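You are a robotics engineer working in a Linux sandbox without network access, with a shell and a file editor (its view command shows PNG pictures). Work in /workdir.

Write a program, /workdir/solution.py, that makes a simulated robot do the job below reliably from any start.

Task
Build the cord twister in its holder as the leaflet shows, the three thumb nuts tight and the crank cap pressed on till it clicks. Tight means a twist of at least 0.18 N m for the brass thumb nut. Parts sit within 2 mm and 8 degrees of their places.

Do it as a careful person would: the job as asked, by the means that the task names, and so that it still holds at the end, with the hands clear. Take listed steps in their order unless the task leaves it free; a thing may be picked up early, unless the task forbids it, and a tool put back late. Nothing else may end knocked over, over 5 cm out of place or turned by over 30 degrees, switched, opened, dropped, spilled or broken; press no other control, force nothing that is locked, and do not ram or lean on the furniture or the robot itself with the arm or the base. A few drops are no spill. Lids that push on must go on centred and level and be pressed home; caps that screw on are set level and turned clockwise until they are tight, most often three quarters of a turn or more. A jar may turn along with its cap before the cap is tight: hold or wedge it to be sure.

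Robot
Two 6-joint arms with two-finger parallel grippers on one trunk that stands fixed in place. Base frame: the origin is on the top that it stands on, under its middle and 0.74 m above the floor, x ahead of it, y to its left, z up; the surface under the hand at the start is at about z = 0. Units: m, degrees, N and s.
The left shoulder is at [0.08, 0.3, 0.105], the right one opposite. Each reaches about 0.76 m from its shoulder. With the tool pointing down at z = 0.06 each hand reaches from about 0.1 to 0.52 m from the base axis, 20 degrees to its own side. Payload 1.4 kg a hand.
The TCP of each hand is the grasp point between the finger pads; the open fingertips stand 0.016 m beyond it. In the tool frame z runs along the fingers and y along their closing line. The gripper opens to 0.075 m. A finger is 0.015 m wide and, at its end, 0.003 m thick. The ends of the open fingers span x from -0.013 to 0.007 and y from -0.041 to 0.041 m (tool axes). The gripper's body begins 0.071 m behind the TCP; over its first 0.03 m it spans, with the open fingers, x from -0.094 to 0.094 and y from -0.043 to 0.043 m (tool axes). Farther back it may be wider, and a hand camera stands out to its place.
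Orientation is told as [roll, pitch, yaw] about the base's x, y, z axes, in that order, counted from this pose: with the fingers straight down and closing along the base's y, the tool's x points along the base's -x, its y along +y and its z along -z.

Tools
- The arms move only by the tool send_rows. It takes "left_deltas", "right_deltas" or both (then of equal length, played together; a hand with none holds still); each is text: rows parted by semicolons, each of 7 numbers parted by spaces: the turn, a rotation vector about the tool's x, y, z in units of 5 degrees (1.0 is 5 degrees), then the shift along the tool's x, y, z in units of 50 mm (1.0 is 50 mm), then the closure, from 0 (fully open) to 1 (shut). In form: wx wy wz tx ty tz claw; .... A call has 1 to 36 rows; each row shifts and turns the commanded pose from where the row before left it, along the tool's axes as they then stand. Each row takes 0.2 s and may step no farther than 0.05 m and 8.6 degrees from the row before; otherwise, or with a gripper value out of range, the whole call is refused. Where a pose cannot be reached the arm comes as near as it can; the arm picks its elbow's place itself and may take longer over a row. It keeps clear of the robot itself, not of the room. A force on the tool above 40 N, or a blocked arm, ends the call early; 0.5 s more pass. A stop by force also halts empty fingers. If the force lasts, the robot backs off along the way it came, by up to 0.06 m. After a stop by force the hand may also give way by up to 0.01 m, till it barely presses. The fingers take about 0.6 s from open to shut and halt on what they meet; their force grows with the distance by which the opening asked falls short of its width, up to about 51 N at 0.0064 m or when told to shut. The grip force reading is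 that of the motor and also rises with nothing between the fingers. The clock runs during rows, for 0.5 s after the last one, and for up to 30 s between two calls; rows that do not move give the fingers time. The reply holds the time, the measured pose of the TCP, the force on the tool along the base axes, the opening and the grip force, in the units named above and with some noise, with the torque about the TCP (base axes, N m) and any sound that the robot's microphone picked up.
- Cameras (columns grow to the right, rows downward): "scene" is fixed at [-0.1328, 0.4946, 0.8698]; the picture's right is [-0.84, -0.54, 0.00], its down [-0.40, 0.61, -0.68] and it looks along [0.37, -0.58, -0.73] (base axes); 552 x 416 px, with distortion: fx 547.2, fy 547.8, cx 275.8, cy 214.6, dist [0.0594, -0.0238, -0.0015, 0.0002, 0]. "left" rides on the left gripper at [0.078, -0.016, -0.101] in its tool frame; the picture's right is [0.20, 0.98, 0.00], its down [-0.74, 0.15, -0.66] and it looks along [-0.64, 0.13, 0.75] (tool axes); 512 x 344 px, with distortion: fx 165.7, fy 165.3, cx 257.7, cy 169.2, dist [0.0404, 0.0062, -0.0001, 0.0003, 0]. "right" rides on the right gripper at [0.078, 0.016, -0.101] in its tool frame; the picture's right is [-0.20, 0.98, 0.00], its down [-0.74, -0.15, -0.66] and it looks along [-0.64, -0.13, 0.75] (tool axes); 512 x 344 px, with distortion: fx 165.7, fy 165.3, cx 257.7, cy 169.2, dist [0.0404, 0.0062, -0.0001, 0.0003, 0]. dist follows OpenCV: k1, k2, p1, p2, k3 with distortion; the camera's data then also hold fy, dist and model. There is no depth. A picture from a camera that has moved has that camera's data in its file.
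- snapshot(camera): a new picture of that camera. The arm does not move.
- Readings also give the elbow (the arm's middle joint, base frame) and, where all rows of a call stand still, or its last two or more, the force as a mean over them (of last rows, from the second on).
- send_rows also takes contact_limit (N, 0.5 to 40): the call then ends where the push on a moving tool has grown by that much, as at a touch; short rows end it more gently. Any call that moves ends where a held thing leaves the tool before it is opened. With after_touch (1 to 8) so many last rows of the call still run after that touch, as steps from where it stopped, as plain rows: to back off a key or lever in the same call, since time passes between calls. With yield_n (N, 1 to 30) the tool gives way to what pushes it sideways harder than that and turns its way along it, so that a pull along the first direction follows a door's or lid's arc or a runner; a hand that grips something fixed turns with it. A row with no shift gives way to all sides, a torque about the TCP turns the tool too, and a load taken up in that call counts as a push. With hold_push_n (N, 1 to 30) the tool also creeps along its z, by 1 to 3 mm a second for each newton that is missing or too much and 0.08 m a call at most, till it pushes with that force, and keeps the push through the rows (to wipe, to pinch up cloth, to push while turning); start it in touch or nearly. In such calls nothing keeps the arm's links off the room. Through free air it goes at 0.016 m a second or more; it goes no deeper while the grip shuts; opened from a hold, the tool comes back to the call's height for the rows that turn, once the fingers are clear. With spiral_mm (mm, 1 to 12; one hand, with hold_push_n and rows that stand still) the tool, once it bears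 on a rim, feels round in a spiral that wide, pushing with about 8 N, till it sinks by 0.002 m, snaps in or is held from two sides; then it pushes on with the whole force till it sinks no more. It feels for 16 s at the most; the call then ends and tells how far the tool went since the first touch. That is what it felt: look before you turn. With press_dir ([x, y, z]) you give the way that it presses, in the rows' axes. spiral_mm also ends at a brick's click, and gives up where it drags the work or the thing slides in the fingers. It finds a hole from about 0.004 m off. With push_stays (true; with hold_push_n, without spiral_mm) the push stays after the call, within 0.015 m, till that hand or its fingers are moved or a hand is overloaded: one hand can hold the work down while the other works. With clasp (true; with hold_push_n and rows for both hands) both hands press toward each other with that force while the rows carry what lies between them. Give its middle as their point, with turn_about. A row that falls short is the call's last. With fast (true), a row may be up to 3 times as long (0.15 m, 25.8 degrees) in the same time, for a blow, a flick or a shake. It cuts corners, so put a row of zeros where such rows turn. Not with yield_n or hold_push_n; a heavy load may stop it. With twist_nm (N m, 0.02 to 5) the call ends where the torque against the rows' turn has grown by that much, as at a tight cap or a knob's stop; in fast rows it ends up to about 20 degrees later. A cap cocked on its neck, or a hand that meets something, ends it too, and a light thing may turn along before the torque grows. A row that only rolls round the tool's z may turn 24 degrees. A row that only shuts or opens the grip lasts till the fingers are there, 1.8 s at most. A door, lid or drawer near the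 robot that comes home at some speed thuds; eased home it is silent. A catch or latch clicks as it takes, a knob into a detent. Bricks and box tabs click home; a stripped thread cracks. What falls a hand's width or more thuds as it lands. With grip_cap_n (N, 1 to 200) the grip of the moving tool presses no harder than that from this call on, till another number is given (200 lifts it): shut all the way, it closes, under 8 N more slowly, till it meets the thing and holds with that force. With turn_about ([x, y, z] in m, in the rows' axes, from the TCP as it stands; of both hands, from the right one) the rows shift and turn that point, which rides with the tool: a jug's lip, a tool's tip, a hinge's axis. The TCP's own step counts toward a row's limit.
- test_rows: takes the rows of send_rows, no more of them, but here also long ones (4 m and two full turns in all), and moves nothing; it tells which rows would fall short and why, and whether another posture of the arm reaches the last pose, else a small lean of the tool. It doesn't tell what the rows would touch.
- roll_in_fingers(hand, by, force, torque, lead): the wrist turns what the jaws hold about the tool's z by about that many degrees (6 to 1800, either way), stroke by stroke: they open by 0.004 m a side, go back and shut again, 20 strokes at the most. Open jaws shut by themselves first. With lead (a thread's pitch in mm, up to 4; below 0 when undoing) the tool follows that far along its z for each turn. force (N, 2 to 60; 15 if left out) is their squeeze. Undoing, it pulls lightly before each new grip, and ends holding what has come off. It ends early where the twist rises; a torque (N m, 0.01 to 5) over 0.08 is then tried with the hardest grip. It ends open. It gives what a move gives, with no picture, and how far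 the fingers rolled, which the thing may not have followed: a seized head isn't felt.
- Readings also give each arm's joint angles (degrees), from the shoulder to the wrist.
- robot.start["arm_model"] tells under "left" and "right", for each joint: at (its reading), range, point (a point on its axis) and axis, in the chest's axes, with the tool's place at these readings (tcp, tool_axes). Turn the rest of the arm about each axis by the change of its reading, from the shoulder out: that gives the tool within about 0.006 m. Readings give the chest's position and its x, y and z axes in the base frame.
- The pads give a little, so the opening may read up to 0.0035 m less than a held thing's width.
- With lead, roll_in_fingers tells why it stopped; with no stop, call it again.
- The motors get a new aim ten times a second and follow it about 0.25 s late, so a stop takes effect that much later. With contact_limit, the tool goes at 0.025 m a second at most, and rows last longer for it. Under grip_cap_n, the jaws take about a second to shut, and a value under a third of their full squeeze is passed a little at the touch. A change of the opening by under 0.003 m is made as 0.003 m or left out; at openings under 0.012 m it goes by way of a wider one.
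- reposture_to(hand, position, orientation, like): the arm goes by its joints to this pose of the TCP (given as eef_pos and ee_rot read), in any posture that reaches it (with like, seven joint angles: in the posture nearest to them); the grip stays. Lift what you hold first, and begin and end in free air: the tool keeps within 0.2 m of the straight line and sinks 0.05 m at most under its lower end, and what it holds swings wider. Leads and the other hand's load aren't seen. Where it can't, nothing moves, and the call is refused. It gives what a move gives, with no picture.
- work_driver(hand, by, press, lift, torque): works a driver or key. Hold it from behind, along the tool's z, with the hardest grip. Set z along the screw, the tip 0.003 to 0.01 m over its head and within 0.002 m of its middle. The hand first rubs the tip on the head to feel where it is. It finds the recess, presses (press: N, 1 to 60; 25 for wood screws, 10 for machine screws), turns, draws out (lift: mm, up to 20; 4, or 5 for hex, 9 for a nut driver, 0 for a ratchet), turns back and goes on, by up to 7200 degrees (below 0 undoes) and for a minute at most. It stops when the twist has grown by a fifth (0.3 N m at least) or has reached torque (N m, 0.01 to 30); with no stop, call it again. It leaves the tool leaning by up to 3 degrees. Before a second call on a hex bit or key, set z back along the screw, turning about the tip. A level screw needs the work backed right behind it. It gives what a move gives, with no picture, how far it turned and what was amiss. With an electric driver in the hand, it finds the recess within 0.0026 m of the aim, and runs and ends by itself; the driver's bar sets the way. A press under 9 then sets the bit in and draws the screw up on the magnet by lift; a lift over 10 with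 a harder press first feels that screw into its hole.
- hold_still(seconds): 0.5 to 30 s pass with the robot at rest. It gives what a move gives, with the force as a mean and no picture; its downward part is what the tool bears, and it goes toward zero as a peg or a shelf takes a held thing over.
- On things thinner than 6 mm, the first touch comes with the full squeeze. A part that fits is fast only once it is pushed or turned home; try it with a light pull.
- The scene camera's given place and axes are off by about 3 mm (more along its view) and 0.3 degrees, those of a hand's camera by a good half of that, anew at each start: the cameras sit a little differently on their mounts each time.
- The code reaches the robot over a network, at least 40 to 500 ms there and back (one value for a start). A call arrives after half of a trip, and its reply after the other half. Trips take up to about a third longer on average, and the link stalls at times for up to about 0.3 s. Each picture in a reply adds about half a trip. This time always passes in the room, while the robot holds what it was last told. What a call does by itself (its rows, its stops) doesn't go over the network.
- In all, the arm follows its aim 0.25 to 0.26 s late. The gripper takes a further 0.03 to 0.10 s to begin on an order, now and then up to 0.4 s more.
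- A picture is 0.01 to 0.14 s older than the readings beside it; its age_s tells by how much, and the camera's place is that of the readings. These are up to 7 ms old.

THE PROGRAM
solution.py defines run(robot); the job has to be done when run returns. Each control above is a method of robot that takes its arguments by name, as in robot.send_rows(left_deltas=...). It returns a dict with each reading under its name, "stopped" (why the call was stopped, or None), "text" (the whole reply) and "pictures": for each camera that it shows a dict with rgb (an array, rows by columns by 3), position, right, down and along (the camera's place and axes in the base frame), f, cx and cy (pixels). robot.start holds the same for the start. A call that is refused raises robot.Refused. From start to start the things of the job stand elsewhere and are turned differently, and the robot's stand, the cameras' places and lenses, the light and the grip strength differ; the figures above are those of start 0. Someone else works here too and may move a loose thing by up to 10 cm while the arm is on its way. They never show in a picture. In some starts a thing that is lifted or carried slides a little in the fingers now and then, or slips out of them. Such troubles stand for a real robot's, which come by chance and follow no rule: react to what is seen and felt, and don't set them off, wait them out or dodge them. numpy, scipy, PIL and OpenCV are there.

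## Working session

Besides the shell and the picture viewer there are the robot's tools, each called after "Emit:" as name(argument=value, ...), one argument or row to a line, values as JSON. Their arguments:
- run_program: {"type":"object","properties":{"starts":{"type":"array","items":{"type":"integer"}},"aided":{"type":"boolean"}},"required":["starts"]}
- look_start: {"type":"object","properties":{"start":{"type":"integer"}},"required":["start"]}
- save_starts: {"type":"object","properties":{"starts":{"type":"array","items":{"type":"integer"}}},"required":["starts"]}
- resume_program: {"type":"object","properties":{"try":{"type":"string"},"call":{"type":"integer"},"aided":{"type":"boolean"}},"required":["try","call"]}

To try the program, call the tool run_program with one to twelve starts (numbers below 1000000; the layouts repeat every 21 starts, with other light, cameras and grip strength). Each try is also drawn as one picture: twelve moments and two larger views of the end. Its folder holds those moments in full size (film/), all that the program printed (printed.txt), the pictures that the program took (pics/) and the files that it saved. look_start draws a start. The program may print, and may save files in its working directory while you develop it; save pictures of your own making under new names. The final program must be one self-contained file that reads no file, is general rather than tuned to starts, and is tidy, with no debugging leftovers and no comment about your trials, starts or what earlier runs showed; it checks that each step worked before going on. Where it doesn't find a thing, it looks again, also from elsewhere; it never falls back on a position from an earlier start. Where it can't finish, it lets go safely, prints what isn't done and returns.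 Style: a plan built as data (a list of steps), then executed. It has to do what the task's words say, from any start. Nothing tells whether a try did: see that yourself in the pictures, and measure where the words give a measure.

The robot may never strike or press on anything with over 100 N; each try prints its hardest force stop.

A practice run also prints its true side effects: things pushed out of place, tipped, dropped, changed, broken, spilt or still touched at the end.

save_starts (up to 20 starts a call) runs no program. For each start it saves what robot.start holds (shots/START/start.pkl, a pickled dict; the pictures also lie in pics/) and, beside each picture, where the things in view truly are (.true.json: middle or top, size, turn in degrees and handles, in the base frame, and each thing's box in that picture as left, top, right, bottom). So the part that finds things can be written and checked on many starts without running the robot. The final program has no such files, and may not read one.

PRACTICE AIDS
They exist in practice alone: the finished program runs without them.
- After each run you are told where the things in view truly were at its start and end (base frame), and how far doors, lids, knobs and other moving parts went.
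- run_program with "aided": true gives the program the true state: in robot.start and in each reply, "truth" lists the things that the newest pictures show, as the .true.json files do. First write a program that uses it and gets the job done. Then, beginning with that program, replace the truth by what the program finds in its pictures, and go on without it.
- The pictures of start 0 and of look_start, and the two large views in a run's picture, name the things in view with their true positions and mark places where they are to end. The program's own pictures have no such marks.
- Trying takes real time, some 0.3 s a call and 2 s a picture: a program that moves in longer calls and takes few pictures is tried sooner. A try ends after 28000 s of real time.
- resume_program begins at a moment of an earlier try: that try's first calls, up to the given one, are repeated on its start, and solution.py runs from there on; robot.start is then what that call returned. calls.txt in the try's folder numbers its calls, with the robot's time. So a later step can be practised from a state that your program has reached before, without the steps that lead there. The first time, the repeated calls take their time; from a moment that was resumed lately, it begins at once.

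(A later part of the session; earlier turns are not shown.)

```bash
cd /workdir; cat src/i_see.py
```

```text
# ---------------------------------------------------------------- seeing the parts

FINE = (2.5, 1.6, 1, 0.7, 0.5)


def ramp(value, zero, one):
    return np.clip((value - zero) / (one - zero), 0, 1)


def likeness(rgb, white):
    """How much colours look like each of the parts' colours, from 0 to 1."""
    red, green, blue = np.moveaxis(rgb / white.astype(np.float32) + 0.03, -1, 0)
    warm, yellow = np.log(red / green), np.log(green / blue)
    tan, lime = yellow + warm, yellow - warm
    return np.stack([ramp(yellow, 0.45, 0.7) * ramp(lime, 0.2, 0.35) * ramp(green, 0.08, 0.16),
                     ramp(green + 0.5 * tan.clip(0), 0.82, 0.22) * ramp(tan, 0.75, 0.45) * ramp(lime, 0.25, 0.15),
                     ramp(tan, 0.05, 0.11) * ramp(tan, 0.42, 0.3) * ramp(green, 0.3, 0.45) * ramp(lime, -0.04, 0.01),
                     ramp(warm, 0.55, 0.8), ramp(warm, -0.05, -0.13),
                     ramp(warm, 0.24, 0.38) * ramp(warm, 0.7, 0.55) * ramp(lime, 0.2, 0.08) * ramp(green, 0.75, 0.5),
                     ramp(tan, 0.15, 0.35) * ramp(lime, 0, 0.06), 0 * green], -1)


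def edge_favour(view, sides):
    """Prefers edges that have the model's colours on the right sides."""
    rows, (left_colour, right_colour) = np.arange(len(sides)), sides.T

    def favour(left, right):
        change = likeness(left, view.white) - likeness(right, view.white)
        seen = np.maximum(change[rows, :, left_colour], -change[rows, :, right_colour])
        result = 0.15 + 0.85 * ramp(seen, 0.05, 0.5)
        result[((sides == STEEL) | (sides < 0)).all(1)] = 0.9
        result[(left_colour == right_colour) & (left_colour != STEEL)] = 0.6
        darker = ramp(right.sum(-1) / (left.sum(-1) + 1), 0.95, 0.7)
        return np.where(right_colour[:, None] == HOLE, darker, result)
    return favour


def teeth_equations(kind, frame, view, points, tangents, outward):
    """Like edge_equations for a gear's rim, which lies where its colour is used up on average."""
    sight, radial = points - place(inverse(frame), view.eye), unit(points * (1, 1, 0))
    normals = unit(np.cross(sight, tangents)) * outward[:, None]
    smear = np.ptp(kind.lead.z) * np.abs(dot(sight, np.cross(UP, radial))) / (np.abs(sight[:, 2]) + 1e-6)
    inset = (2.4 * np.clip(1 - smear / 4.5, 0.2, 1) - 1.5) * dot(radial, normals)
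    pixels = view.project(place(frame, points[:, None] + normals[:, None] * np.arange(-4, 4.1, 0.8)[:, None] * MM))
    rgb = sample(view.rgb, pixels)
    like, faded = likeness(rgb, view.white)[..., kind.lead.colour], 0.4 * norm(sight) / MM / view.focal[0]
    if kind.lead.colour == RED:
        warm = np.log((rgb[..., 0] + 4) / (rgb[..., 1] + 4))
        like, faded = ramp(warm, warm[:, -2:].mean(1, keepdims=True).clip(None, 0.4), max(np.median(warm[:, :2]), 0.6)), 1.7 * faded
    misses = (like.mean(1) - 0.5) * 8.8 + inset + faded
    support = view.shows(pixels).all(1) * np.clip(like[:, :2].mean(1) - like[:, -2:].mean(1), 0.05, 1)
    weight = np.sqrt(support) / 0.9
    return normals @ frame[:3, :3].T / MM * weight[:, None], misses * weight, support / (1 + (misses / 3) ** 2)


def part_equations(kind, frame, view, solids, tolerance):
    """Edge equations of a part in a view, the points they hold for, and how much edge was found and sought."""
    local, tangents, sides = kind.outline(place(inverse(frame), view.eye))
    points, outward = place(frame, local), (sides[:, 0] >= 0) * 1.0 - (sides[:, 1] >= 0)
    toothed = (norm(local[:, :2]) > (kind.lead.radius - 2) * MM) & (kind.lead.teeth > 0)
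    seen = view.shows(view.project(points)) & (view.local(points)[:, 2] > 0.02) & in_sight(view.blocks(solids), view.eye, points, 1.5 * MM)
    plain, toothed = np.flatnonzero(seen & ~toothed), np.flatnonzero(seen & toothed & (outward != 0))
    found = [edge_equations(view, points[plain], tangents[plain] @ frame[:3, :3].T, tolerance, edge_favour(view, sides[plain]))]
    if len(toothed):
        found.append(teeth_equations(kind, frame, view, local[toothed], tangents[toothed], outward[toothed]))
    (rows, misses, support), used = joined(found), np.r_[plain, toothed]
    outward[toothed] = 1
    weight = np.where(sides[used, 0] == sides[used, 1], 0.4, 1.0) * np.where((sides[used, 1] == HOLE) & (not kind.round), 1.5, 1)
    swell = outward[used] * norm(rows) * view.local(points[used])[:, 2] / view.focal[0]
    found = support @ weight ** 2 + 0.25 * (~seen).sum(), weight @ weight + (~seen).sum()
    return np.c_[rows, swell] * weight[:, None], misses * weight, points[used], np.array(found)


def spread(shift, angle):
    return np.diag(np.r_[np.broadcast_to(shift, 3) * MM, np.broadcast_to(angle, 3) * DEG] ** 2)


def fit_edges(kind, frame, views, solids, tolerances, doubt=spread(8, 25)):
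    """Moves a part until its edges lie on those in the views.

    Gives its frame, the share of its edges that were found, and the covariance of its heart's pose. Blur makes
    outlines swell or shrink a little, and several views never quite agree, so both are fitted too.
    """
    start = heart = frame @ pose(position=kind.heart)
    hold = np.diag(np.r_[np.full(7, 0.6 if kind.lead.teeth else 0.3), np.full(3 * len(views), 0.6 * MM if len(views) > 1 else 1e-6)] ** -2)
    hold[:6, :6] = np.linalg.inv(doubt)
    shifts = np.zeros((len(views), 3))
    for tolerance in tolerances:
        firm, push, found = hold.copy(), hold @ np.r_[difference(start, heart), 0, -shifts.ravel()], np.array([0, 1e-9])
        for k, view in enumerate(views):
            seen_at = shifted(heart, shifts[k]) @ pose(position=-kind.heart)
            rows, misses, points, share = part_equations(kind, seen_at, view, solids, tolerance)
            own = np.kron(np.eye(len(views))[k], rows[:, :3])
            rows = np.c_[rows[:, :3], np.cross(points - heart[:3, 3], rows[:, :3]), rows[:, 3], own]
            firm, push, found = firm + rows.T @ rows, push + rows.T @ misses, found + share
        step = np.linalg.solve(firm, push)
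        heart, shifts = nudged(heart, step[:6]), shifts + step[7:].reshape(-1, 3)
    return heart @ pose(position=-kind.heart), found[0] / found[1], np.linalg.inv(firm)[:6, :6]


def register(view, paddle, parts, solids):
    """Corrects where a view was taken from by the edges of the paddle and of the parts on it."""
    told, hold = view.pose, np.linalg.inv(2 * view.arm.doubt(view.q))
    for tolerance in (2.5, 1.6, 1, 0.6, 0.5):
        equations = [paddle_equations(view, paddle, view.blocks(solids), tolerance)]
        for part in parts:
            rows, misses, points, _ = part_equations(part.kind, part.frame, view, solids, tolerance)
            equations.append((np.c_[-rows[:, :3], np.cross(rows[:, :3], points - view.eye)], misses))
        rows, misses = joined(equations)
        view.pose = nudged(view.pose, np.linalg.solve(hold + rows.T @ rows, hold @ difference(told, view.pose) + rows.T @ misses))


def colour_patch(view, middle, radius, colour, solids):
    """Points across the line of sight, how far each is hidden, and how much it has a colour that the rim has not."""
    steps = np.linspace(-1, 1, 21)
    across = np.stack(np.meshgrid(steps, steps, 0), -1).reshape(-1, 3)
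    points = middle + radius * across @ shortest_turn(UP, middle - view.eye).T
    pixels, cover = view.project(points), first_hits(view.blocks(solids), view.eye, points).min(1)
    seen = view.shows(pixels) & (norm(across) < 1.05) & (cover > 1 - radius / norm(middle - view.eye))
    like, rim = likeness(sample(view.rgb, pixels[seen]), view.white)[:, colour], norm(across[seen]) > 0.85
    if rim.sum() > 8:
        floor = np.median(like[rim])
        like = ramp((like - floor) / max(np.percentile(like, 92) - floor, 0.3), 0.2, 0.6)
    return points[seen], cover[seen], like


def colour_overlap(kind, frames, views, solids):
    """For each frame, how well the part would cover just the patch of its colour in the views."""
    pieces, both, either = carried(kind.bulk, frames), np.zeros(len(frames)), 1e-9
    for view in views:
        points, cover, like = colour_patch(view, place(frames, kind.heart).mean(0), kind.girth, kind.lead.colour, solids)
        hits = first_hits(pieces, view.eye, points).reshape(len(points), *pieces.shape[:2])
        met, own = hits.min(2) < cover[:, None] + 0.015, kind.colours[hits.argmin(2)] == kind.lead.colour
        both, either = both + like @ (met & own), either + (met & own).sum(0) + like @ ~met
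    return both / either


def nearest_views(views, point, solids, count):
    """The closest views that show a point."""
    showing = [view for view in views if view.local(point)[2] > 0.03 and view.shows(view.project(point), 8)
               and in_sight(view.blocks(solids), view.eye, point[None], 4 * MM)[0]]
    return sorted(showing, key=lambda view: norm(view.eye - point))[:count]


def colour_votes(views, points, colours, solids, reach=0.4):
    """For each point, how much the views that show it agree that a patch of each colour is there."""
    total, count = np.zeros((len(points), len(colours))), np.zeros(len(points))
    for view in views:
        like = likeness(cv2.GaussianBlur(view.rgb.astype(np.float32), (0, 0), 0.8), view.white)
        like[..., CREAM] = cv2.erode(like[..., CREAM], np.ones((3, 3), np.uint8))
        for colour in (BLACK, CREAM, BROWN):
            like[..., colour] = cv2.morphologyEx(like[..., colour], cv2.MORPH_TOPHAT, np.ones((41, 41), np.uint8))
        coarse = np.stack(np.meshgrid(*(np.arange(0, size + 5, 5) for size in view.size)), -1)
        free = first_hits(view.blocks(solids), view.eye, view.eye + view.rays(coarse).reshape(-1, 3)).min(1).clip(0, 1)
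        near = np.flatnonzero((norm(points - view.eye) < reach) & (view.local(points)[:, 2] > 0.03))
        pixels, distance = view.project(points[near]), norm(points[near] - view.eye)
        weight = view.shows(pixels) * (distance < sample(free.reshape(coarse.shape[:2]), pixels / 5)) * np.minimum(1, 0.25 / distance) ** 3
        total[near] += weight[:, None] * sample(cv2.GaussianBlur(like, (0, 0), 1.5)[..., colours], pixels).reshape(len(near), len(colours))
        count[near] += weight
    return total / (count[:, None] + 1)


def colour_middle(point, colour, radius, views, solids):
    """Draws a point to the middle of the patches of a colour around it."""
    for _ in range(3):
        firm, push = 0.05 * np.eye(3), np.zeros(3)
        for view in views:
            points, _, like = colour_patch(view, point, radius, colour, solids)
            weight, sight = (len(points) / 350) ** 4 * min(1, like.sum() / 60), unit(point - view.eye)
            firm += weight * (np.eye(3) - np.outer(sight, sight))
            push += weight * like @ (points - point) / (like.sum() + 1e-6)
        point = point + np.linalg.solve(firm, push)
    return point


def tilt_of(frame):
    return angle_between(frame[:3, 2], UP)


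def postures(kind):
    """Ways in which a kind of part may lie about, in families that differ only by their heading."""
    tilts = [axis_turn(1, tilt * DEG) for tilt in kind.rests + kind.leans]
    tilts += [axis_turn(0, roll * DEG) for roll in (90, -90) if kind is CRANK]
    count = 25 if kind in (CRANK, PINION, COVER) else 12
    return [spins(1 if kind.round and abs(tilt[2, 2]) > 0.999 else count)[:, :3, :3] @ tilt for tilt in tilts]


def at_rest(kind, frame, solids):
    """The nearest frame in which a part would lie freely on the flat thing under it."""
    heart, axis = place(frame, kind.heart), frame[:3, 2]
    tilt = min(np.radians(kind.rests), key=lambda rest: abs(rest - tilt_of(frame)))
    rotation = shortest_turn(axis, math.cos(tilt) * UP + math.sin(tilt) * unit(axis * (1, 1, 0) + 1e-9 * EX)) @ frame[:3, :3]
    rested = pose(rotation, heart - rotation @ kind.heart)
    lowest = place(rested, kind.points)[:, 2].min()
    above = heart * (1, 1, 0) + max(heart[2] + 10 * MM, 20 * MM) * UP
    return shifted(rested, (above[2] - min(first_hits(solids, above, above[None] - UP).min(), above[2]) - lowest) * UP)


def turned_to_holes(frame, views, solids):
    """The cover's frame, turned to where the views show its three stud holes if they show them clearly."""
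    angles, total, count = np.arange(-60, 300) * DEG, 0, 0.5
    rings = place(frame, (np.array([52, 45, 59])[:, None, None] * heading(angles + 60 * DEG) + COVER.lead.z[1] * UP) * MM)
    for view in views:
        pixels = view.project(rings)
        seen = view.shows(pixels).all(0) & in_sight(np.r_[view.blocks(solids), COVER.solids(frame)], view.eye, rings[0], 1.5 * MM)
        weight = seen * np.minimum(1, 0.15 / norm(rings[0] - view.eye)) ** 2
        on, inner, outer = np.log(sample(view.rgb, pixels) + 8.0)
        contrast = np.minimum(np.minimum(norm(on - inner), norm(on - outer)), 0.3)
        total, count = total + (weight * contrast).reshape(3, -1).sum(0), count + weight.reshape(3, -1).sum(0)
    marks = ndimage.uniform_filter1d(total / count, 7, mode="wrap")
    return frame @ flat_pose(0, 0, angles[marks.argmax()]) if marks.max() > 2.5 * np.median(marks) + 0.01 else frame


def appraised(kind, frame, views, solids, tolerances, doubt=spread(8, 25)):
    """A loose part fitted to the views, with a score for its edges, its colours and its resting on something."""
    frame, edges, _ = fit_edges(kind, frame, views, solids, tolerances, doubt)
    gaps = signed_distance(solids, place(frame, kind.points)).min(1)
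    gap = gaps.min()
    if kind in (BUSH, PINION, DRIVE) and tilt_of(frame) < 15 * DEG:
        gap = min(abs(gap), abs(gaps[kind.points[:, 2] >= kind.stem].min()))
    overlap = colour_overlap(kind, frame[None], views, solids)[0]
    return Part(kind, frame, (edges + overlap) / 2 * (0.4 + 0.6 * ramp(abs(gap), 9 * MM, MM)))


def settled(kind, frame, views, solids):
    """Fits of a loose part from a first guess: a free one and, if that is near a position of rest, one in that position."""
    fits = [appraised(kind, frame, views, solids, (2.5, 2, 1.5, 1, 0.6))]
    rested = at_rest(kind, fits[0].frame, solids)
    if angle_between(rested[:3, 2], fits[0].frame[:3, 2]) < 20 * DEG:
        fits.append(appraised(kind, rested, views, solids, (2, 1.5, 1, 0.6), spread((3, 3, 0.05), (0.05, 0.05, 10))))
        fits[1].score += 0.02
    return fits


def recognise(kind, point, views, solids, tries=4):
    """The best fit of a kind of part to the patch of its colour at a point."""
    fits = [Part(kind, pose(position=point - kind.heart), 0)]
    if len(views) < 2:
        return fits[0]
    if kind is COVER:
        rested = at_rest(kind, pose(position=point), solids)
        point = place(fit_edges(kind, rested, views, solids, (8, 6, 4, 2.5), spread((20, 20, 2), 2))[0], kind.heart)
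    else:
        point = colour_middle(point, kind.lead.colour, kind.girth, views, solids)
    guesses = []
    for turns in postures(kind):
        frames = pose(turns, point - turns @ kind.heart)
        rough = colour_overlap(kind, frames, views[:4], solids)
        guesses += [(rough[k], frames[k]) for k in np.argsort(-rough)[:None if kind.size > 0.025 else 1] if rough[k] > 0.2]
    guesses.sort(key=lambda guess: -guess[0])
    if kind.size > 0.025:
        quick = [(rough, *fit_edges(kind, frame, views[:3], solids, (3, 1.5), spread(2, 10))) for rough, frame in guesses]
        guesses = sorted(((rough / 4 + edges, frame) for rough, frame, edges, _ in quick), key=lambda guess: -guess[0])
    for _, frame in guesses[:tries]:
        fits += settled(kind, frame, views, solids)
    best = max(fits, key=lambda fit: fit.score)
    if kind in (BUSH, NUT) and best.score > 0.3:
        fits += settled(kind, best.frame @ pose(TOOL_DOWN, 2 * kind.heart), views, solids)
    return max(fits, key=lambda fit: fit.score)


def open_end(frame, views, solids):
    """Above zero if the views show the cap's hole at the lower end of its frame, below zero if at the upper."""
    total = 0
    for height, outward in ((0, -1), (CAP.height, 1)):
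        middle = place(frame, height * UP)
        for view in views:
            facing = outward * frame[:3, 2] @ unit(view.eye - middle)
            rings = [view.project(place(frame, circle(radius * MM, 16, height * UP)[0])) for radius in (0.6, 1.6, 5.3)]
            if facing > 0.45 and view.shows(rings[2]).all() and in_sight(view.blocks(solids), view.eye, middle[None], MM)[0]:
                inner, rim = np.mean(sample(view.rgb, np.array(rings[:2]))), np.median(sample(view.rgb, rings[2]))
                total -= outward * facing * np.clip(math.log((rim + 5) / (inner + 5)) - 0.15, -0.15, 0.3) * min(1, 0.15 / norm(view.eye - middle)) ** 2
    return total


def identify(colour, point, views, solids):
    """The part of a colour that best explains what the views show at a point."""
    views = nearest_views(views, point, solids, 6)
    part = max((recognise(kind, point, views, solids) for kind in KINDS if kind.lead.colour == colour), key=lambda part: part.score)
    if part.kind is CAP and open_end(part.frame, views, solids) < 0:
        part.frame = part.frame @ pose(TOOL_DOWN, CAP.height * UP)
    if part.kind is COVER and part.score:
        part = appraised(COVER, turned_to_holes(part.frame, views, solids), views, solids, FINE, spread(1, 1))
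    return part


def colour_leads(views, points, colours, solids, most=12):
    """The points at which the views agree best on each colour: (vote, colour, point), best first."""
    leads = []
    for colour, votes in zip(colours, colour_votes(views, points, colours, solids).T):
        radius = min(kind.girth for kind in KINDS if kind.lead.colour == colour)
        for _ in range(most):
            vote, point = votes.max(), points[votes.argmax()]
            if vote < 0.08:
                break
            peak = norm(points - point) < radius
            for _ in range(4):
                point = np.average(points, 0, (norm(points - point) < radius) * ramp(votes, 0.6 * vote, vote) + 1e-12)
            leads.append((vote, colour, point))
            votes[peak | (norm((points - point) * (1, 1, 0.5)) < radius + 5 * MM)] = 0
    return sorted(leads, key=lambda lead: -lead[0])


def lying_places(frame, solids, supports):
    """A grid of the points at which the heart of a loose part may be."""
    grid = place(frame, level_grid((-0.29, 0.3), (-0.37, 0.355), 4 * MM)).reshape(-1, 3)
    layers = (grid + height * MM * UP for height in range(6, 125, 6))
    near = (layer[signed_distance(supports, layer).min(1) < 31 * MM] for layer in layers)
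    return np.concatenate([layer[signed_distance(solids, layer).min(1) > 3 * MM] for layer in near])


def tooth_phase(kind, frame, views, solids):
    """The angle of one of a gear's teeth in its frame, and how clearly the teeth were seen."""
    gear, angles = kind.lead, np.arange(0, 2 * math.pi, 2 * math.pi / kind.lead.teeth / 12)
    total = 0
    for view in views:
        for inset in (1.0, 1.8, 2.6):
            points = place(frame, (heading(angles) * (gear.radius - inset) + gear.z[1] * UP) * MM)
            pixels = view.project(points)
            seen = (view.shows(pixels) & in_sight(np.r_[view.blocks(solids), kind.solids(frame)], view.eye, points, MM)).reshape(-1, 12).all(1)
            red, green, blue = np.log(sample(view.rgb, pixels) + 8).T
            waves = ((red - green if gear.colour == RED else 2 * blue - red) * np.exp(1j * gear.teeth * angles)).reshape(-1, 12).sum(1)
            total += (waves / (np.abs(waves) + 0.1))[seen].sum()
    return np.angle(total) / gear.teeth, abs(total) / (3 * gear.teeth * len(views))
```

```bash
cd /workdir; cat src/m_bench.py src/h_parts.py
```

```text
# ---------------------------------------------------------------- the bench

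SURVEY = {
    "right": ((-14, -24, 116, 80, 8, 46), (-26, 10, 88, 78, -10, 100), (-66, -24, 116, 72, 8, 98),
              (22, -2, 106, 48, -6, 110), (46, 30, 64, 78, -14, 112), (56, -26, 116, 72, 2, -56),
              (46, 34, 52, 80, 8, -12), (-24, -8, 118, 82, 34, -74), (-58, 38, 58, 70, 40, -80),
              (-40, 24, 74, 78, 20, -90), (-8, 16, 76, 80, -4, -112), (-22, 14, 80, 82, -4, -50),
              (-4, -18, 112, 78, -8, -40)),
    "left": ((-70, 46, 34, 82, 6, -82), (-64, -32, 120, 70, 2, 62), (-34, 10, 84, 82, 10, 114),
             (-28, 40, 56, 76, -42, 108), (-56, -20, 112, 74, -2, 24), (-30, 8, 88, 74, -4, -18),
             (-40, -8, 106, 74, 10, -58), (-28, 14, 84, 70, 16, -104), (-34, 4, 102, 40, 10, -108),
             (-52, 38, 58, 76, 32, -114), (-80, 24, 68, 82, 0, -94))}


SURE, LIKELY, FAINT = 0.64, 0.47, 0.3
TOPPLING = 112  # degrees of tilt at which an upended bush or pinion is let go so that it settles on its side


class Bench:
    """The two arms and all that is known of what stands on the table."""

    def __init__(self, robot):
        self.arms = [Arm(robot, side) for side in ("right", "left")]
        self.random = np.random.default_rng(0)
        self.origin, self.paddle, self.rack = WORLD, None, None
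        self.room, self.supports, self.parts, self.views = [], [TABLE], [], []
        self.failed_grasps, self.last_seen = [], []

    def other(self, arm):
        return self.arms[arm is self.arms[0]]

    @property
    def free_arms(self):
        return [arm for arm in self.arms if not arm.held]

    def loose(self, kind=None):
        return [part for part in self.parts if not part.seated and part.kind in ((kind,) if kind else KINDS)]

    def missing(self):
        """The kinds of which too few parts have been recognised well."""
        return [kind for kind in KINDS if sum(part.kind is kind and part.score >= LIKELY for part in self.parts) < kind.count]

    def solids(self, without=None):
        """All that stands on the table, with the arms that hold something; without a given part and the arm that holds it."""
        things = [part.solids for part in self.parts if part is not without]
        things += [arm.solids() for arm in self.arms if arm.held and arm.held is not without]
        return np.array(sum(things, self.room + self.supports))

    def obstacles(self, arm):
        """What an arm must keep clear of; while parts are missing, also the space that they might take."""
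        unknown = [block(WORLD, (0, 900), (-900, 900), (0, 45))] if self.missing() else []
        if DRIVE in self.missing() or PINION in self.missing():
            unknown.append(block(self.origin, (-200, 200), (80, 480), (0, 90)))
        return np.array([*self.solids(arm.held), *unknown])

    def park(self, arm):
        if not arm.held and arm.effort(arm.parked) > 0.15:
            arm.travel(arm.parked, np.r_[self.obstacles(arm), self.other(arm).solids()])

    def go(self, arm, q, load=None, rest=1):
        """Moves an arm to joint positions, with the other one out of its way."""
        self.park(self.other(arm))
        arm.travel(q, np.r_[self.obstacles(arm), self.other(arm).solids()], load, rest)

    def look(self, arm):
        view = arm.look()
        view.arm_solids = np.array(self.other(arm).solids())
        return view

    def look_at(self, target, distance, elevations, unlike=(), along=None, arms=None, part=None):
        """Takes a picture of a point, or of a part there: from a side other than those of the given views, or along an axis."""
        choices, hiding = [], self.solids(part)[signed_distance(self.solids(part), target) > 3 * MM]
        for arm in arms or self.free_arms:
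            q, eyes = arm.viewpoints(target, (distance, distance + 0.09), elevations)
            sights = unit(eyes - target)
            cost = 0.25 * arm.effort(q) + 8 * norm(eyes - target) + 0.6 * (arm.effort(arm.parked) < 0.1)
            cost += sum(3 * ramp(angle_between(sights, view.eye - target), 70 * DEG, 0) ** 2 for view in unlike)
            cost += 0 if along is None else 5 * (1 - np.abs(sights @ along))
            solids = self.obstacles(arm)
            for some in np.array_split(np.argsort(cost), 1 + len(cost) // 32):
                clear = [k for k in some[arm.clearance(q[some], solids) > 14 * MM] if in_sight(hiding, eyes[k], target[None], 6 * MM)[0]]
                if clear:
                    choices.append((cost[clear[0]], arm, q[clear[0]]))
                    break
        if not choices:
            return []
        _, arm, q = min(choices, key=lambda choice: choice[0])
        self.go(arm, q, rest=2)
        return [self.look(arm)]

    def look_around(self, target, distance, *elevations):
        """Takes pictures of a point from different sides, one for each range of elevations."""
        views = []
        for some in elevations:
            views += self.look_at(target, distance, some, views)
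        return views

    def survey(self):
        """Looks over the table with both hands, finds the paddle and the boards, and learns where the arms truly are."""
        for arm in self.arms:
            arm.follow([arm.q - (0, 14 * DEG, 0, 0, 0, 0), arm.parked])
        for arm in self.arms:
            for q in np.radians(SURVEY[arm.side]):
                arm.follow([q], rest=2)
                self.views.append(self.look(arm))
            arm.follow([arm.parked])
        self.find_origin()
        for arm in self.arms:
            close = []
            for elevations in ((55, 85), (35, 55), (25, 40), (45, 70), (25, 45)):
                close += self.look_at(place(self.origin, DECK * MM * UP), 0.11, elevations, close, arms=[arm])
            self.views += close
        self.anchor(Survey(self.arms, self.views), (2, 1.5, 1, 0.7, 0.6, 0.5, 0.4))
        self.find_boards()

    def find_origin(self):
        survey = Survey(self.arms, self.views)
        survey.adjust((8, 6, 4, 3, 2, 1.5, 1, 0.7))
        self.origin, match = find_paddle(self.views)
        if match < 0.5:
            raise Unfinished("the paddle was not found in its holder")
        survey.carry(pose(position=-self.origin[2, 3] * UP))
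        self.origin[2, 3] = 0
        for tolerances in ((3, 2, 2), (1.5, 1), (1, 0.7)):
            self.anchor(survey, tolerances)
        self.lay_out()

    def lay_out(self):
        self.room = room_solids(self.origin, find_leaflet(self.views, self.origin))
        self.supports = [TABLE] + holder_solids(self.origin)

    def anchor(self, survey, tolerances):
        """Ties the views to the paddle's edges, then turns the whole solution so that the arms' feet are where they belong."""
        solids = PADDLE.solids(self.origin)
        survey.adjust(tolerances, lambda view, tolerance: paddle_equations(view, self.origin, solids, tolerance))
        right, left = (arm.foot + arm.errors[6:9] for arm in self.arms)
        motion = pose(position=BASE_X * EX) @ inverse(flat_pose(*(right + left)[:2] / 2, math.atan2(right[0] - left[0], left[1] - right[1])))
        survey.carry(motion)
        self.origin = motion @ self.origin
        self.paddle = Part(PADDLE, self.origin, seated=True)
        self.parts = [self.paddle]

    def find_boards(self):
        """Learns each camera's colour cast from the grey table, and finds the loose boards beside the holder."""
        ground = level_grid((0.12, 0.2), (-0.35, 0.2), 6 * MM).reshape(-1, 3)
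        for arm in self.arms:
            shown = [(view, view.project(ground[view.local(ground)[:, 2] > 0])) for view in self.views if view.arm is arm]
            colours = np.concatenate([sample(view.rgb, pixels[view.shows(pixels)]) for view, pixels in shown])
            arm.tint = np.median(colours / colours[:, 1:2].clip(1), 0)
        self.lay_out()
        for kind in (TRAY, RACK):
            views = nearest_views(self.views, place(self.origin, kind.heart + 0.06 * UP), self.solids(), 12)
            self.rack = fit_edges(kind, self.origin, views, self.solids(), (8, 8, 6, 4, 3, 2, 1.5, 1), spread((20, 20, 0.05), (0.05, 0.05, 8)))[0]
            self.supports += kind.solids(self.rack)

    def admit(self, part):
        """Takes a found part into stock, unless it is known already or there are enough better ones of its kind."""
        alike = [other for other in self.parts if other.kind.lead.colour == part.kind.lead.colour]
        if part.score > FAINT and all(signed_distance(other.solids, part.heart).min() > MM for other in alike):
            self.parts.append(part)
            if sum(other.kind is part.kind for other in self.parts) > part.kind.count:
                self.parts.remove(min(self.loose(part.kind), key=lambda other: other.score))

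    def search(self, views):
        """Finds missing parts in some views, and looks closely at the doubtful finds."""
        def wanted():
            return {kind.lead.colour for kind in self.missing()}

        bearers = self.supports + [solid for part in self.parts if part.seated for solid in part.solids]
        leads = colour_leads(views, lying_places(self.origin, self.solids(), bearers), sorted(wanted()), self.solids()) if wanted() else []
        for vote, colour, point in leads:
            if colour in wanted() and vote > 0.2 and all(signed_distance(part.solids, point).min() > 4 * MM for part in self.parts):
                self.admit(identify(colour, point, views, self.solids()))
        for part in sorted(self.loose(), key=lambda part: part.heart[1]):
            if part.score < LIKELY and part in self.parts and not part.inspected:
                self.inspect(part, views)

    def inspect(self, part, views=()):
        """Looks at a part from close by and recognises it anew. Gives what was found, if anything."""
        close, found = [], part
        for heights in (((55, 88), (30, 55)), ((25, 45), (40, 70))):
            for elevations in heights:
                along = found.frame[:3, 2] if found.kind is CAP and elevations is heights[0] else None
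                elevations = elevations if along is None else (25, 88)
                close += self.look_at(part.heart, 0.09 + 1.2 * part.kind.size, elevations, close, along, part=part)
            found = identify(part.kind.lead.colour, part.heart, [*close, *views], self.solids(part))
            if found.score > SURE or found.score < FAINT / 2:
                break
        self.parts.remove(part)
        found.inspected = True
        if found.score > (FAINT + LIKELY) / 2:
            self.admit(found)
        if part.kind in self.missing() and part.score >= LIKELY:
            self.last_seen.append(part.heart)
        return found if found in self.parts else None

    def seek_near(self):
        """Looks for parts around the places from which they have gone."""
        for place_seen in self.last_seen[:]:
            self.last_seen.pop(0)
            if self.missing():
                self.search(self.look_around(place_seen * (1, 1, 0) + 0.09 * UP, 0.15, (65, 88), (45, 88), (45, 88), (35, 70)))

    def seek(self, kinds):
        """Looks for missing parts all over the table, first where it has been seen least."""
        spots = list(place(self.origin, level_grid((-0.22, 0.24), (-0.3, 0.31), 0.15, 20 * MM)).reshape(-1, 3))
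        while spots and set(kinds) & set(self.missing()):
            seen = [sum(norm(view.eye - spot) ** -2 for view in nearest_views(self.views, spot, self.solids(), 4)) for spot in spots]
            self.search(self.look_around(spots.pop(np.argmin(seen)), 0.17, *[(35, 85)] * 3))

    def resting_places(self, part, more_tilts=(), count=260):
        """Frames in which a part could be put down: on free table or, if small, on the rack's high step."""
        kind, random, solids = part.kind, self.random, self.solids(part)
        upended = [180] + [TOPPLING] * 2 * (kind in (BUSH, PINION)) if part.frame[2, 2] < -0.7 else []
        tilts = [tilt for tilt in kind.rests if tilt < 180] + upended + [90] * (90 in kind.rests) + list(more_tilts)
        turns = axis_turn(2, random.uniform(0, 2 * math.pi, count)) @ axis_turn(1, np.radians(random.choice(tilts, count)))
        spots = place(self.origin, random.uniform((-0.22, -0.28, 0), (-0.13, 0.32, 0), (count, 3)))
        if kind.size < 0.02:
            spots[::3] = place(self.rack, random.choice(RACK_SPOTS, len(spots[::3])) * MM)
        frames = pose(turns, spots - turns @ kind.middle)
        frames[:, 2, 3] += spots[:, 2] - place(frames, kind.points)[..., 2].min(1)
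        around = signed_distance(solids, place(frames, kind.middle))
        around[signed_distance(solids, spots - MM * UP) < 0] = np.inf
        return frames[around.min(1) > kind.size + 12 * MM]


# ---------------------------------------------------------------- the parts

BRASS, BLACK, CREAM, RED, GREEN, BROWN, WOOD, STEEL = range(8)
HOLE = -2


@dataclass(frozen=True)
class Piece:
    """A cylinder or, without a radius, a box of one colour; mm in the part's frame, z up as built."""

    colour: int
    z: tuple
    radius: float = 0
    x: tuple = (0, 0)
    y: tuple = (0, 0)
    teeth: int = 0

    def solid(self, frame):
        return block(frame, self.x, self.y, self.z, self.radius)

    @property
    def span(self):
        return self.radius + min(np.ptp(self.x), np.ptp(self.y)) / 2

    @property
    def bulk(self):
        """The piece as it looks: a gear's outline lies within its tips."""
        return replace(self, radius=self.radius - 1.5) if self.teeth else self

    def edges(self, spacing):
        if self.radius:
            count = max(12, round(2 * math.pi * self.radius / spacing))
            return joined([circle(self.radius * MM, count, np.array([self.x[0], self.y[0], z]) * MM) for z in self.z])
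        ring = [(self.x[i], self.y[j]) for i, j in ((0, 0), (1, 0), (1, 1), (0, 1), (0, 0))]
        lines = [[(*xy, z) for xy in ring] for z in self.z] + [[(*xy, z) for z in self.z] for xy in ring[1:]]
        return joined([polyline(np.array(line) * MM, spacing * MM) for line in lines])

    def flanks(self, eye):
        """The two straight lines that bound a cylinder as seen from an eye."""
        middle = np.array([self.x[0], self.y[0], 0]) * MM
        way = eye - middle
        angles = math.atan2(way[1], way[0]) + np.array([-1, 1]) * math.acos(min(1, self.radius * MM / norm(way[:2])))
        heights = np.arange(self.z[0] + 1, self.z[1] - 0.5, 2.0) * MM
        points = (middle + self.radius * MM * heading(angles)[:, None] + heights[:, None] * UP).reshape(-1, 3)
        return points, 0 * points + UP


@dataclass(frozen=True)
class Grip:
    """An upright stretch of a part that fingers can pinch (mm); a flat one only along the part's y."""

    width: float
    z: tuple
    x: float = 0
    flat: bool = False
    dislike: float = 0
    lean: float = None


@dataclass(eq=False)
class Kind:
    """A kind of part: its pieces, its holes as (z, radius, x, y) on the end faces, and where to hold it."""

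    name: str
    count: int
    pieces: tuple
    holes: tuple = ()
    grips: tuple = ()
    rests: tuple = (0, 90, 180)
    leans: tuple = (25, 50, 130)
    either_way_up: bool = False
    round: bool = True

    def __post_init__(self):
        self.height = max(piece.z[1] for piece in self.pieces) * MM
        self.stem = min(piece.z[1] for piece in self.pieces) * MM
        self.middle = self.height / 2 * UP
        self.colours = np.array([piece.colour for piece in self.pieces])
        self.lead = self.pieces[0]
        own = [piece for piece in self.pieces if piece.colour == self.lead.colour]
        self.heart = np.average([np.mean([piece.x, piece.y, piece.z], 1) for piece in own], 0,
                                [piece.span * np.ptp(piece.z) for piece in own]) * MM
        self.girth = norm(joined([piece.edges(2) for piece in own])[0] - self.heart).max() * 1.1 + 3 * MM
        self.bulk = np.array([piece.bulk.solid(WORLD) for piece in self.pieces])
        self.rims = joined([piece.bulk.edges(2 + piece.span / 16) for piece in self.pieces])
        self.mouths = [circle(radius * MM, 12, np.array([x, y, z]) * MM) for z, radius, x, y in self.holes]
        levels = [replace(piece, z=(z, z)) for piece in self.pieces for z in np.linspace(*piece.z, 2 + int(np.ptp(piece.z) / 6))]
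        self.points = np.unique(np.concatenate([level.edges(3 + level.span / 16)[0] for level in levels]), axis=0)
        self.size = norm(self.points - self.middle).max()

    def solids(self, frame):
        return [piece.solid(frame) for piece in self.pieces]

    def colour_along(self, eye, points):
        """The colour met on the way from an eye through points, all in the part's frame; -1 past the part."""
        hits = first_hits(self.bulk, eye, points)
        return np.where(np.isfinite(hits.min(1)), self.colours[hits.argmin(1)], -1)

    def outline(self, eye):
        """The edges in sight of an eye: points, tangents, and the colours to their left and right."""
        points, tangents = joined([self.rims] + [piece.bulk.flanks(eye) for piece in self.pieces if piece.radius])
        seen = in_sight(self.bulk, eye, points)
        points, tangents = points[seen], tangents[seen]
        aside = 0.4 * MM * unit(np.cross(points - eye, tangents))
        sides = self.colour_along(eye, np.concatenate([points - aside, points + aside])).reshape(2, -1).T
        edges = [(points, tangents, sides)]
        for points, tangents in self.mouths:
            upward = points[0, 2] > 0
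            if unit(eye - points[0])[2] * (1 if upward else -1) > 0.35:
                seen = in_sight(self.bulk, eye, points)
                edges.append((points[seen], tangents[seen] * (-1 if upward else 1), np.tile((self.colours[0], HOLE), (seen.sum(), 1))))
        return joined(edges)


BUSH = Kind("brass bush", 3, (Piece(BRASS, (8, 16.5), 8.3), Piece(BRASS, (0, 8), 5.6)),
            ((16.5, 3.2, 0, 0), (0, 3.2, 0, 0)), (Grip(17, (8, 16.5)),), (0, 71, 90, 180), (35, 130))
PINION = Kind("pinion spindle", 3, (Piece(CREAM, (36, 45.5), 14, teeth=12), Piece(CREAM, (45.5, 54.7), 6.6), Piece(STEEL, (0, 36), 2.8)),
              (), (Grip(28, (36, 45.5)), Grip(13.5, (45.5, 54.7), dislike=1.8)), (73, 90, 180), (0, 40, 115))
DRIVE = Kind("drive gear", 1, (Piece(RED, (17, 26.3), 26, teeth=24), Piece(RED, (26.3, 36), 7.3), Piece(RED, (8, 17), 7.3),
                               Piece(STEEL, (0, 8), 4), Piece(STEEL, (36, 59), 4.9), Piece(STEEL, (59, 70), 4.2), Piece(STEEL, (70, 80), 2.9)),
             (), (Grip(10, (36, 59)),), (37,), (0, 110))
SPACER = Kind("spacer", 3, (Piece(BLACK, (0, 27.8), 6.8),), ((27.8, 3.3, 0, 0), (0, 3.3, 0, 0)), (Grip(14, (8, 28)),), (0, 90, 180), (35, 65), either_way_up=True)
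COVER = Kind("gear cover", 1, (Piece(GREEN, (0, 5), 64), Piece(GREEN, (5, 19), 10.8)),
             ((19, 5.2, 0, 0), *((5, 3.4, *at) for at in STUDS)), (Grip(22, (5, 19), lean=-7.5),), (0,), (), round=False)
NUT = Kind("brass thumb nut", 3, (Piece(BRASS, (4, 14), 12.7), Piece(BRASS, (0, 4), 6.8)),
           ((14, 3.2, 0, 0), (0, 3.2, 0, 0)), (Grip(26, (4, 14)),))
CRANK = Kind("crank", 1, (Piece(BROWN, (12, 39.5), 7.5, (47, 47)), Piece(STEEL, (0, 12), x=(-9, 55.8), y=(-8.8, 8.8))), ((12, 4, 0, 0),),
             (Grip(18, (0, 12), 14, flat=True), Grip(18, (0, 12), 24, flat=True, dislike=0.3), Grip(15, (14, 39), 47, dislike=6)), (0,), (18, -18), round=False)
CAP = Kind("crank cap", 1, (Piece(BLACK, (0, 12.3), 7.9),), ((0, 3.1, 0, 0),), (Grip(16, (0, 12.3)),))
RACK = Kind("rack", 1, (Piece(WOOD, (0, 4), x=(-120, 145), y=(115, 275)), Piece(WOOD, (0, 14), x=(-120, -65), y=(115, 275)),
                        Piece(WOOD, (0, 44), x=(-10, 40), y=(115, 275)), Piece(WOOD, (0, 14), x=(88, 132), y=(173, 217))))
TRAY = Kind("tray", 1, (Piece(WOOD, (0, 8), x=(-120, 165), y=(-275, -115)), *(Piece(WOOD, (8, 20), 2.5, (-45, -45), (y, y)) for y in (-140, -195, -250))))
PADDLE = Kind("paddle", 1, (Piece(WOOD, (50, DECK), DECK_RADIUS), Piece(WOOD, (50, DECK), x=(-130, -60), y=(-15, 15)),
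                            *(Piece(STEEL, (DECK, 106), 3, (x, x), (y, y)) for x, y in STUDS)),
              tuple((DECK, radius, *at) for at, radius in DECK_HOLES), (Grip(30, (50, DECK), -84, flat=True),), (0,), (), round=False)
KINDS = (BUSH, PINION, DRIVE, SPACER, COVER, NUT, CRANK, CAP)


@dataclass(eq=False)
class Part:
    kind: Kind
    frame: np.ndarray
    score: float = 1.0
    seated: bool = False
    inspected: bool = False
    confirmed: bool = False
    turns: float = 0.0
    relays: int = 0

    @property
    def solids(self):
        return self.kind.solids(self.frame)

    @property
    def heart(self):
        return place(self.frame, self.kind.heart)
```

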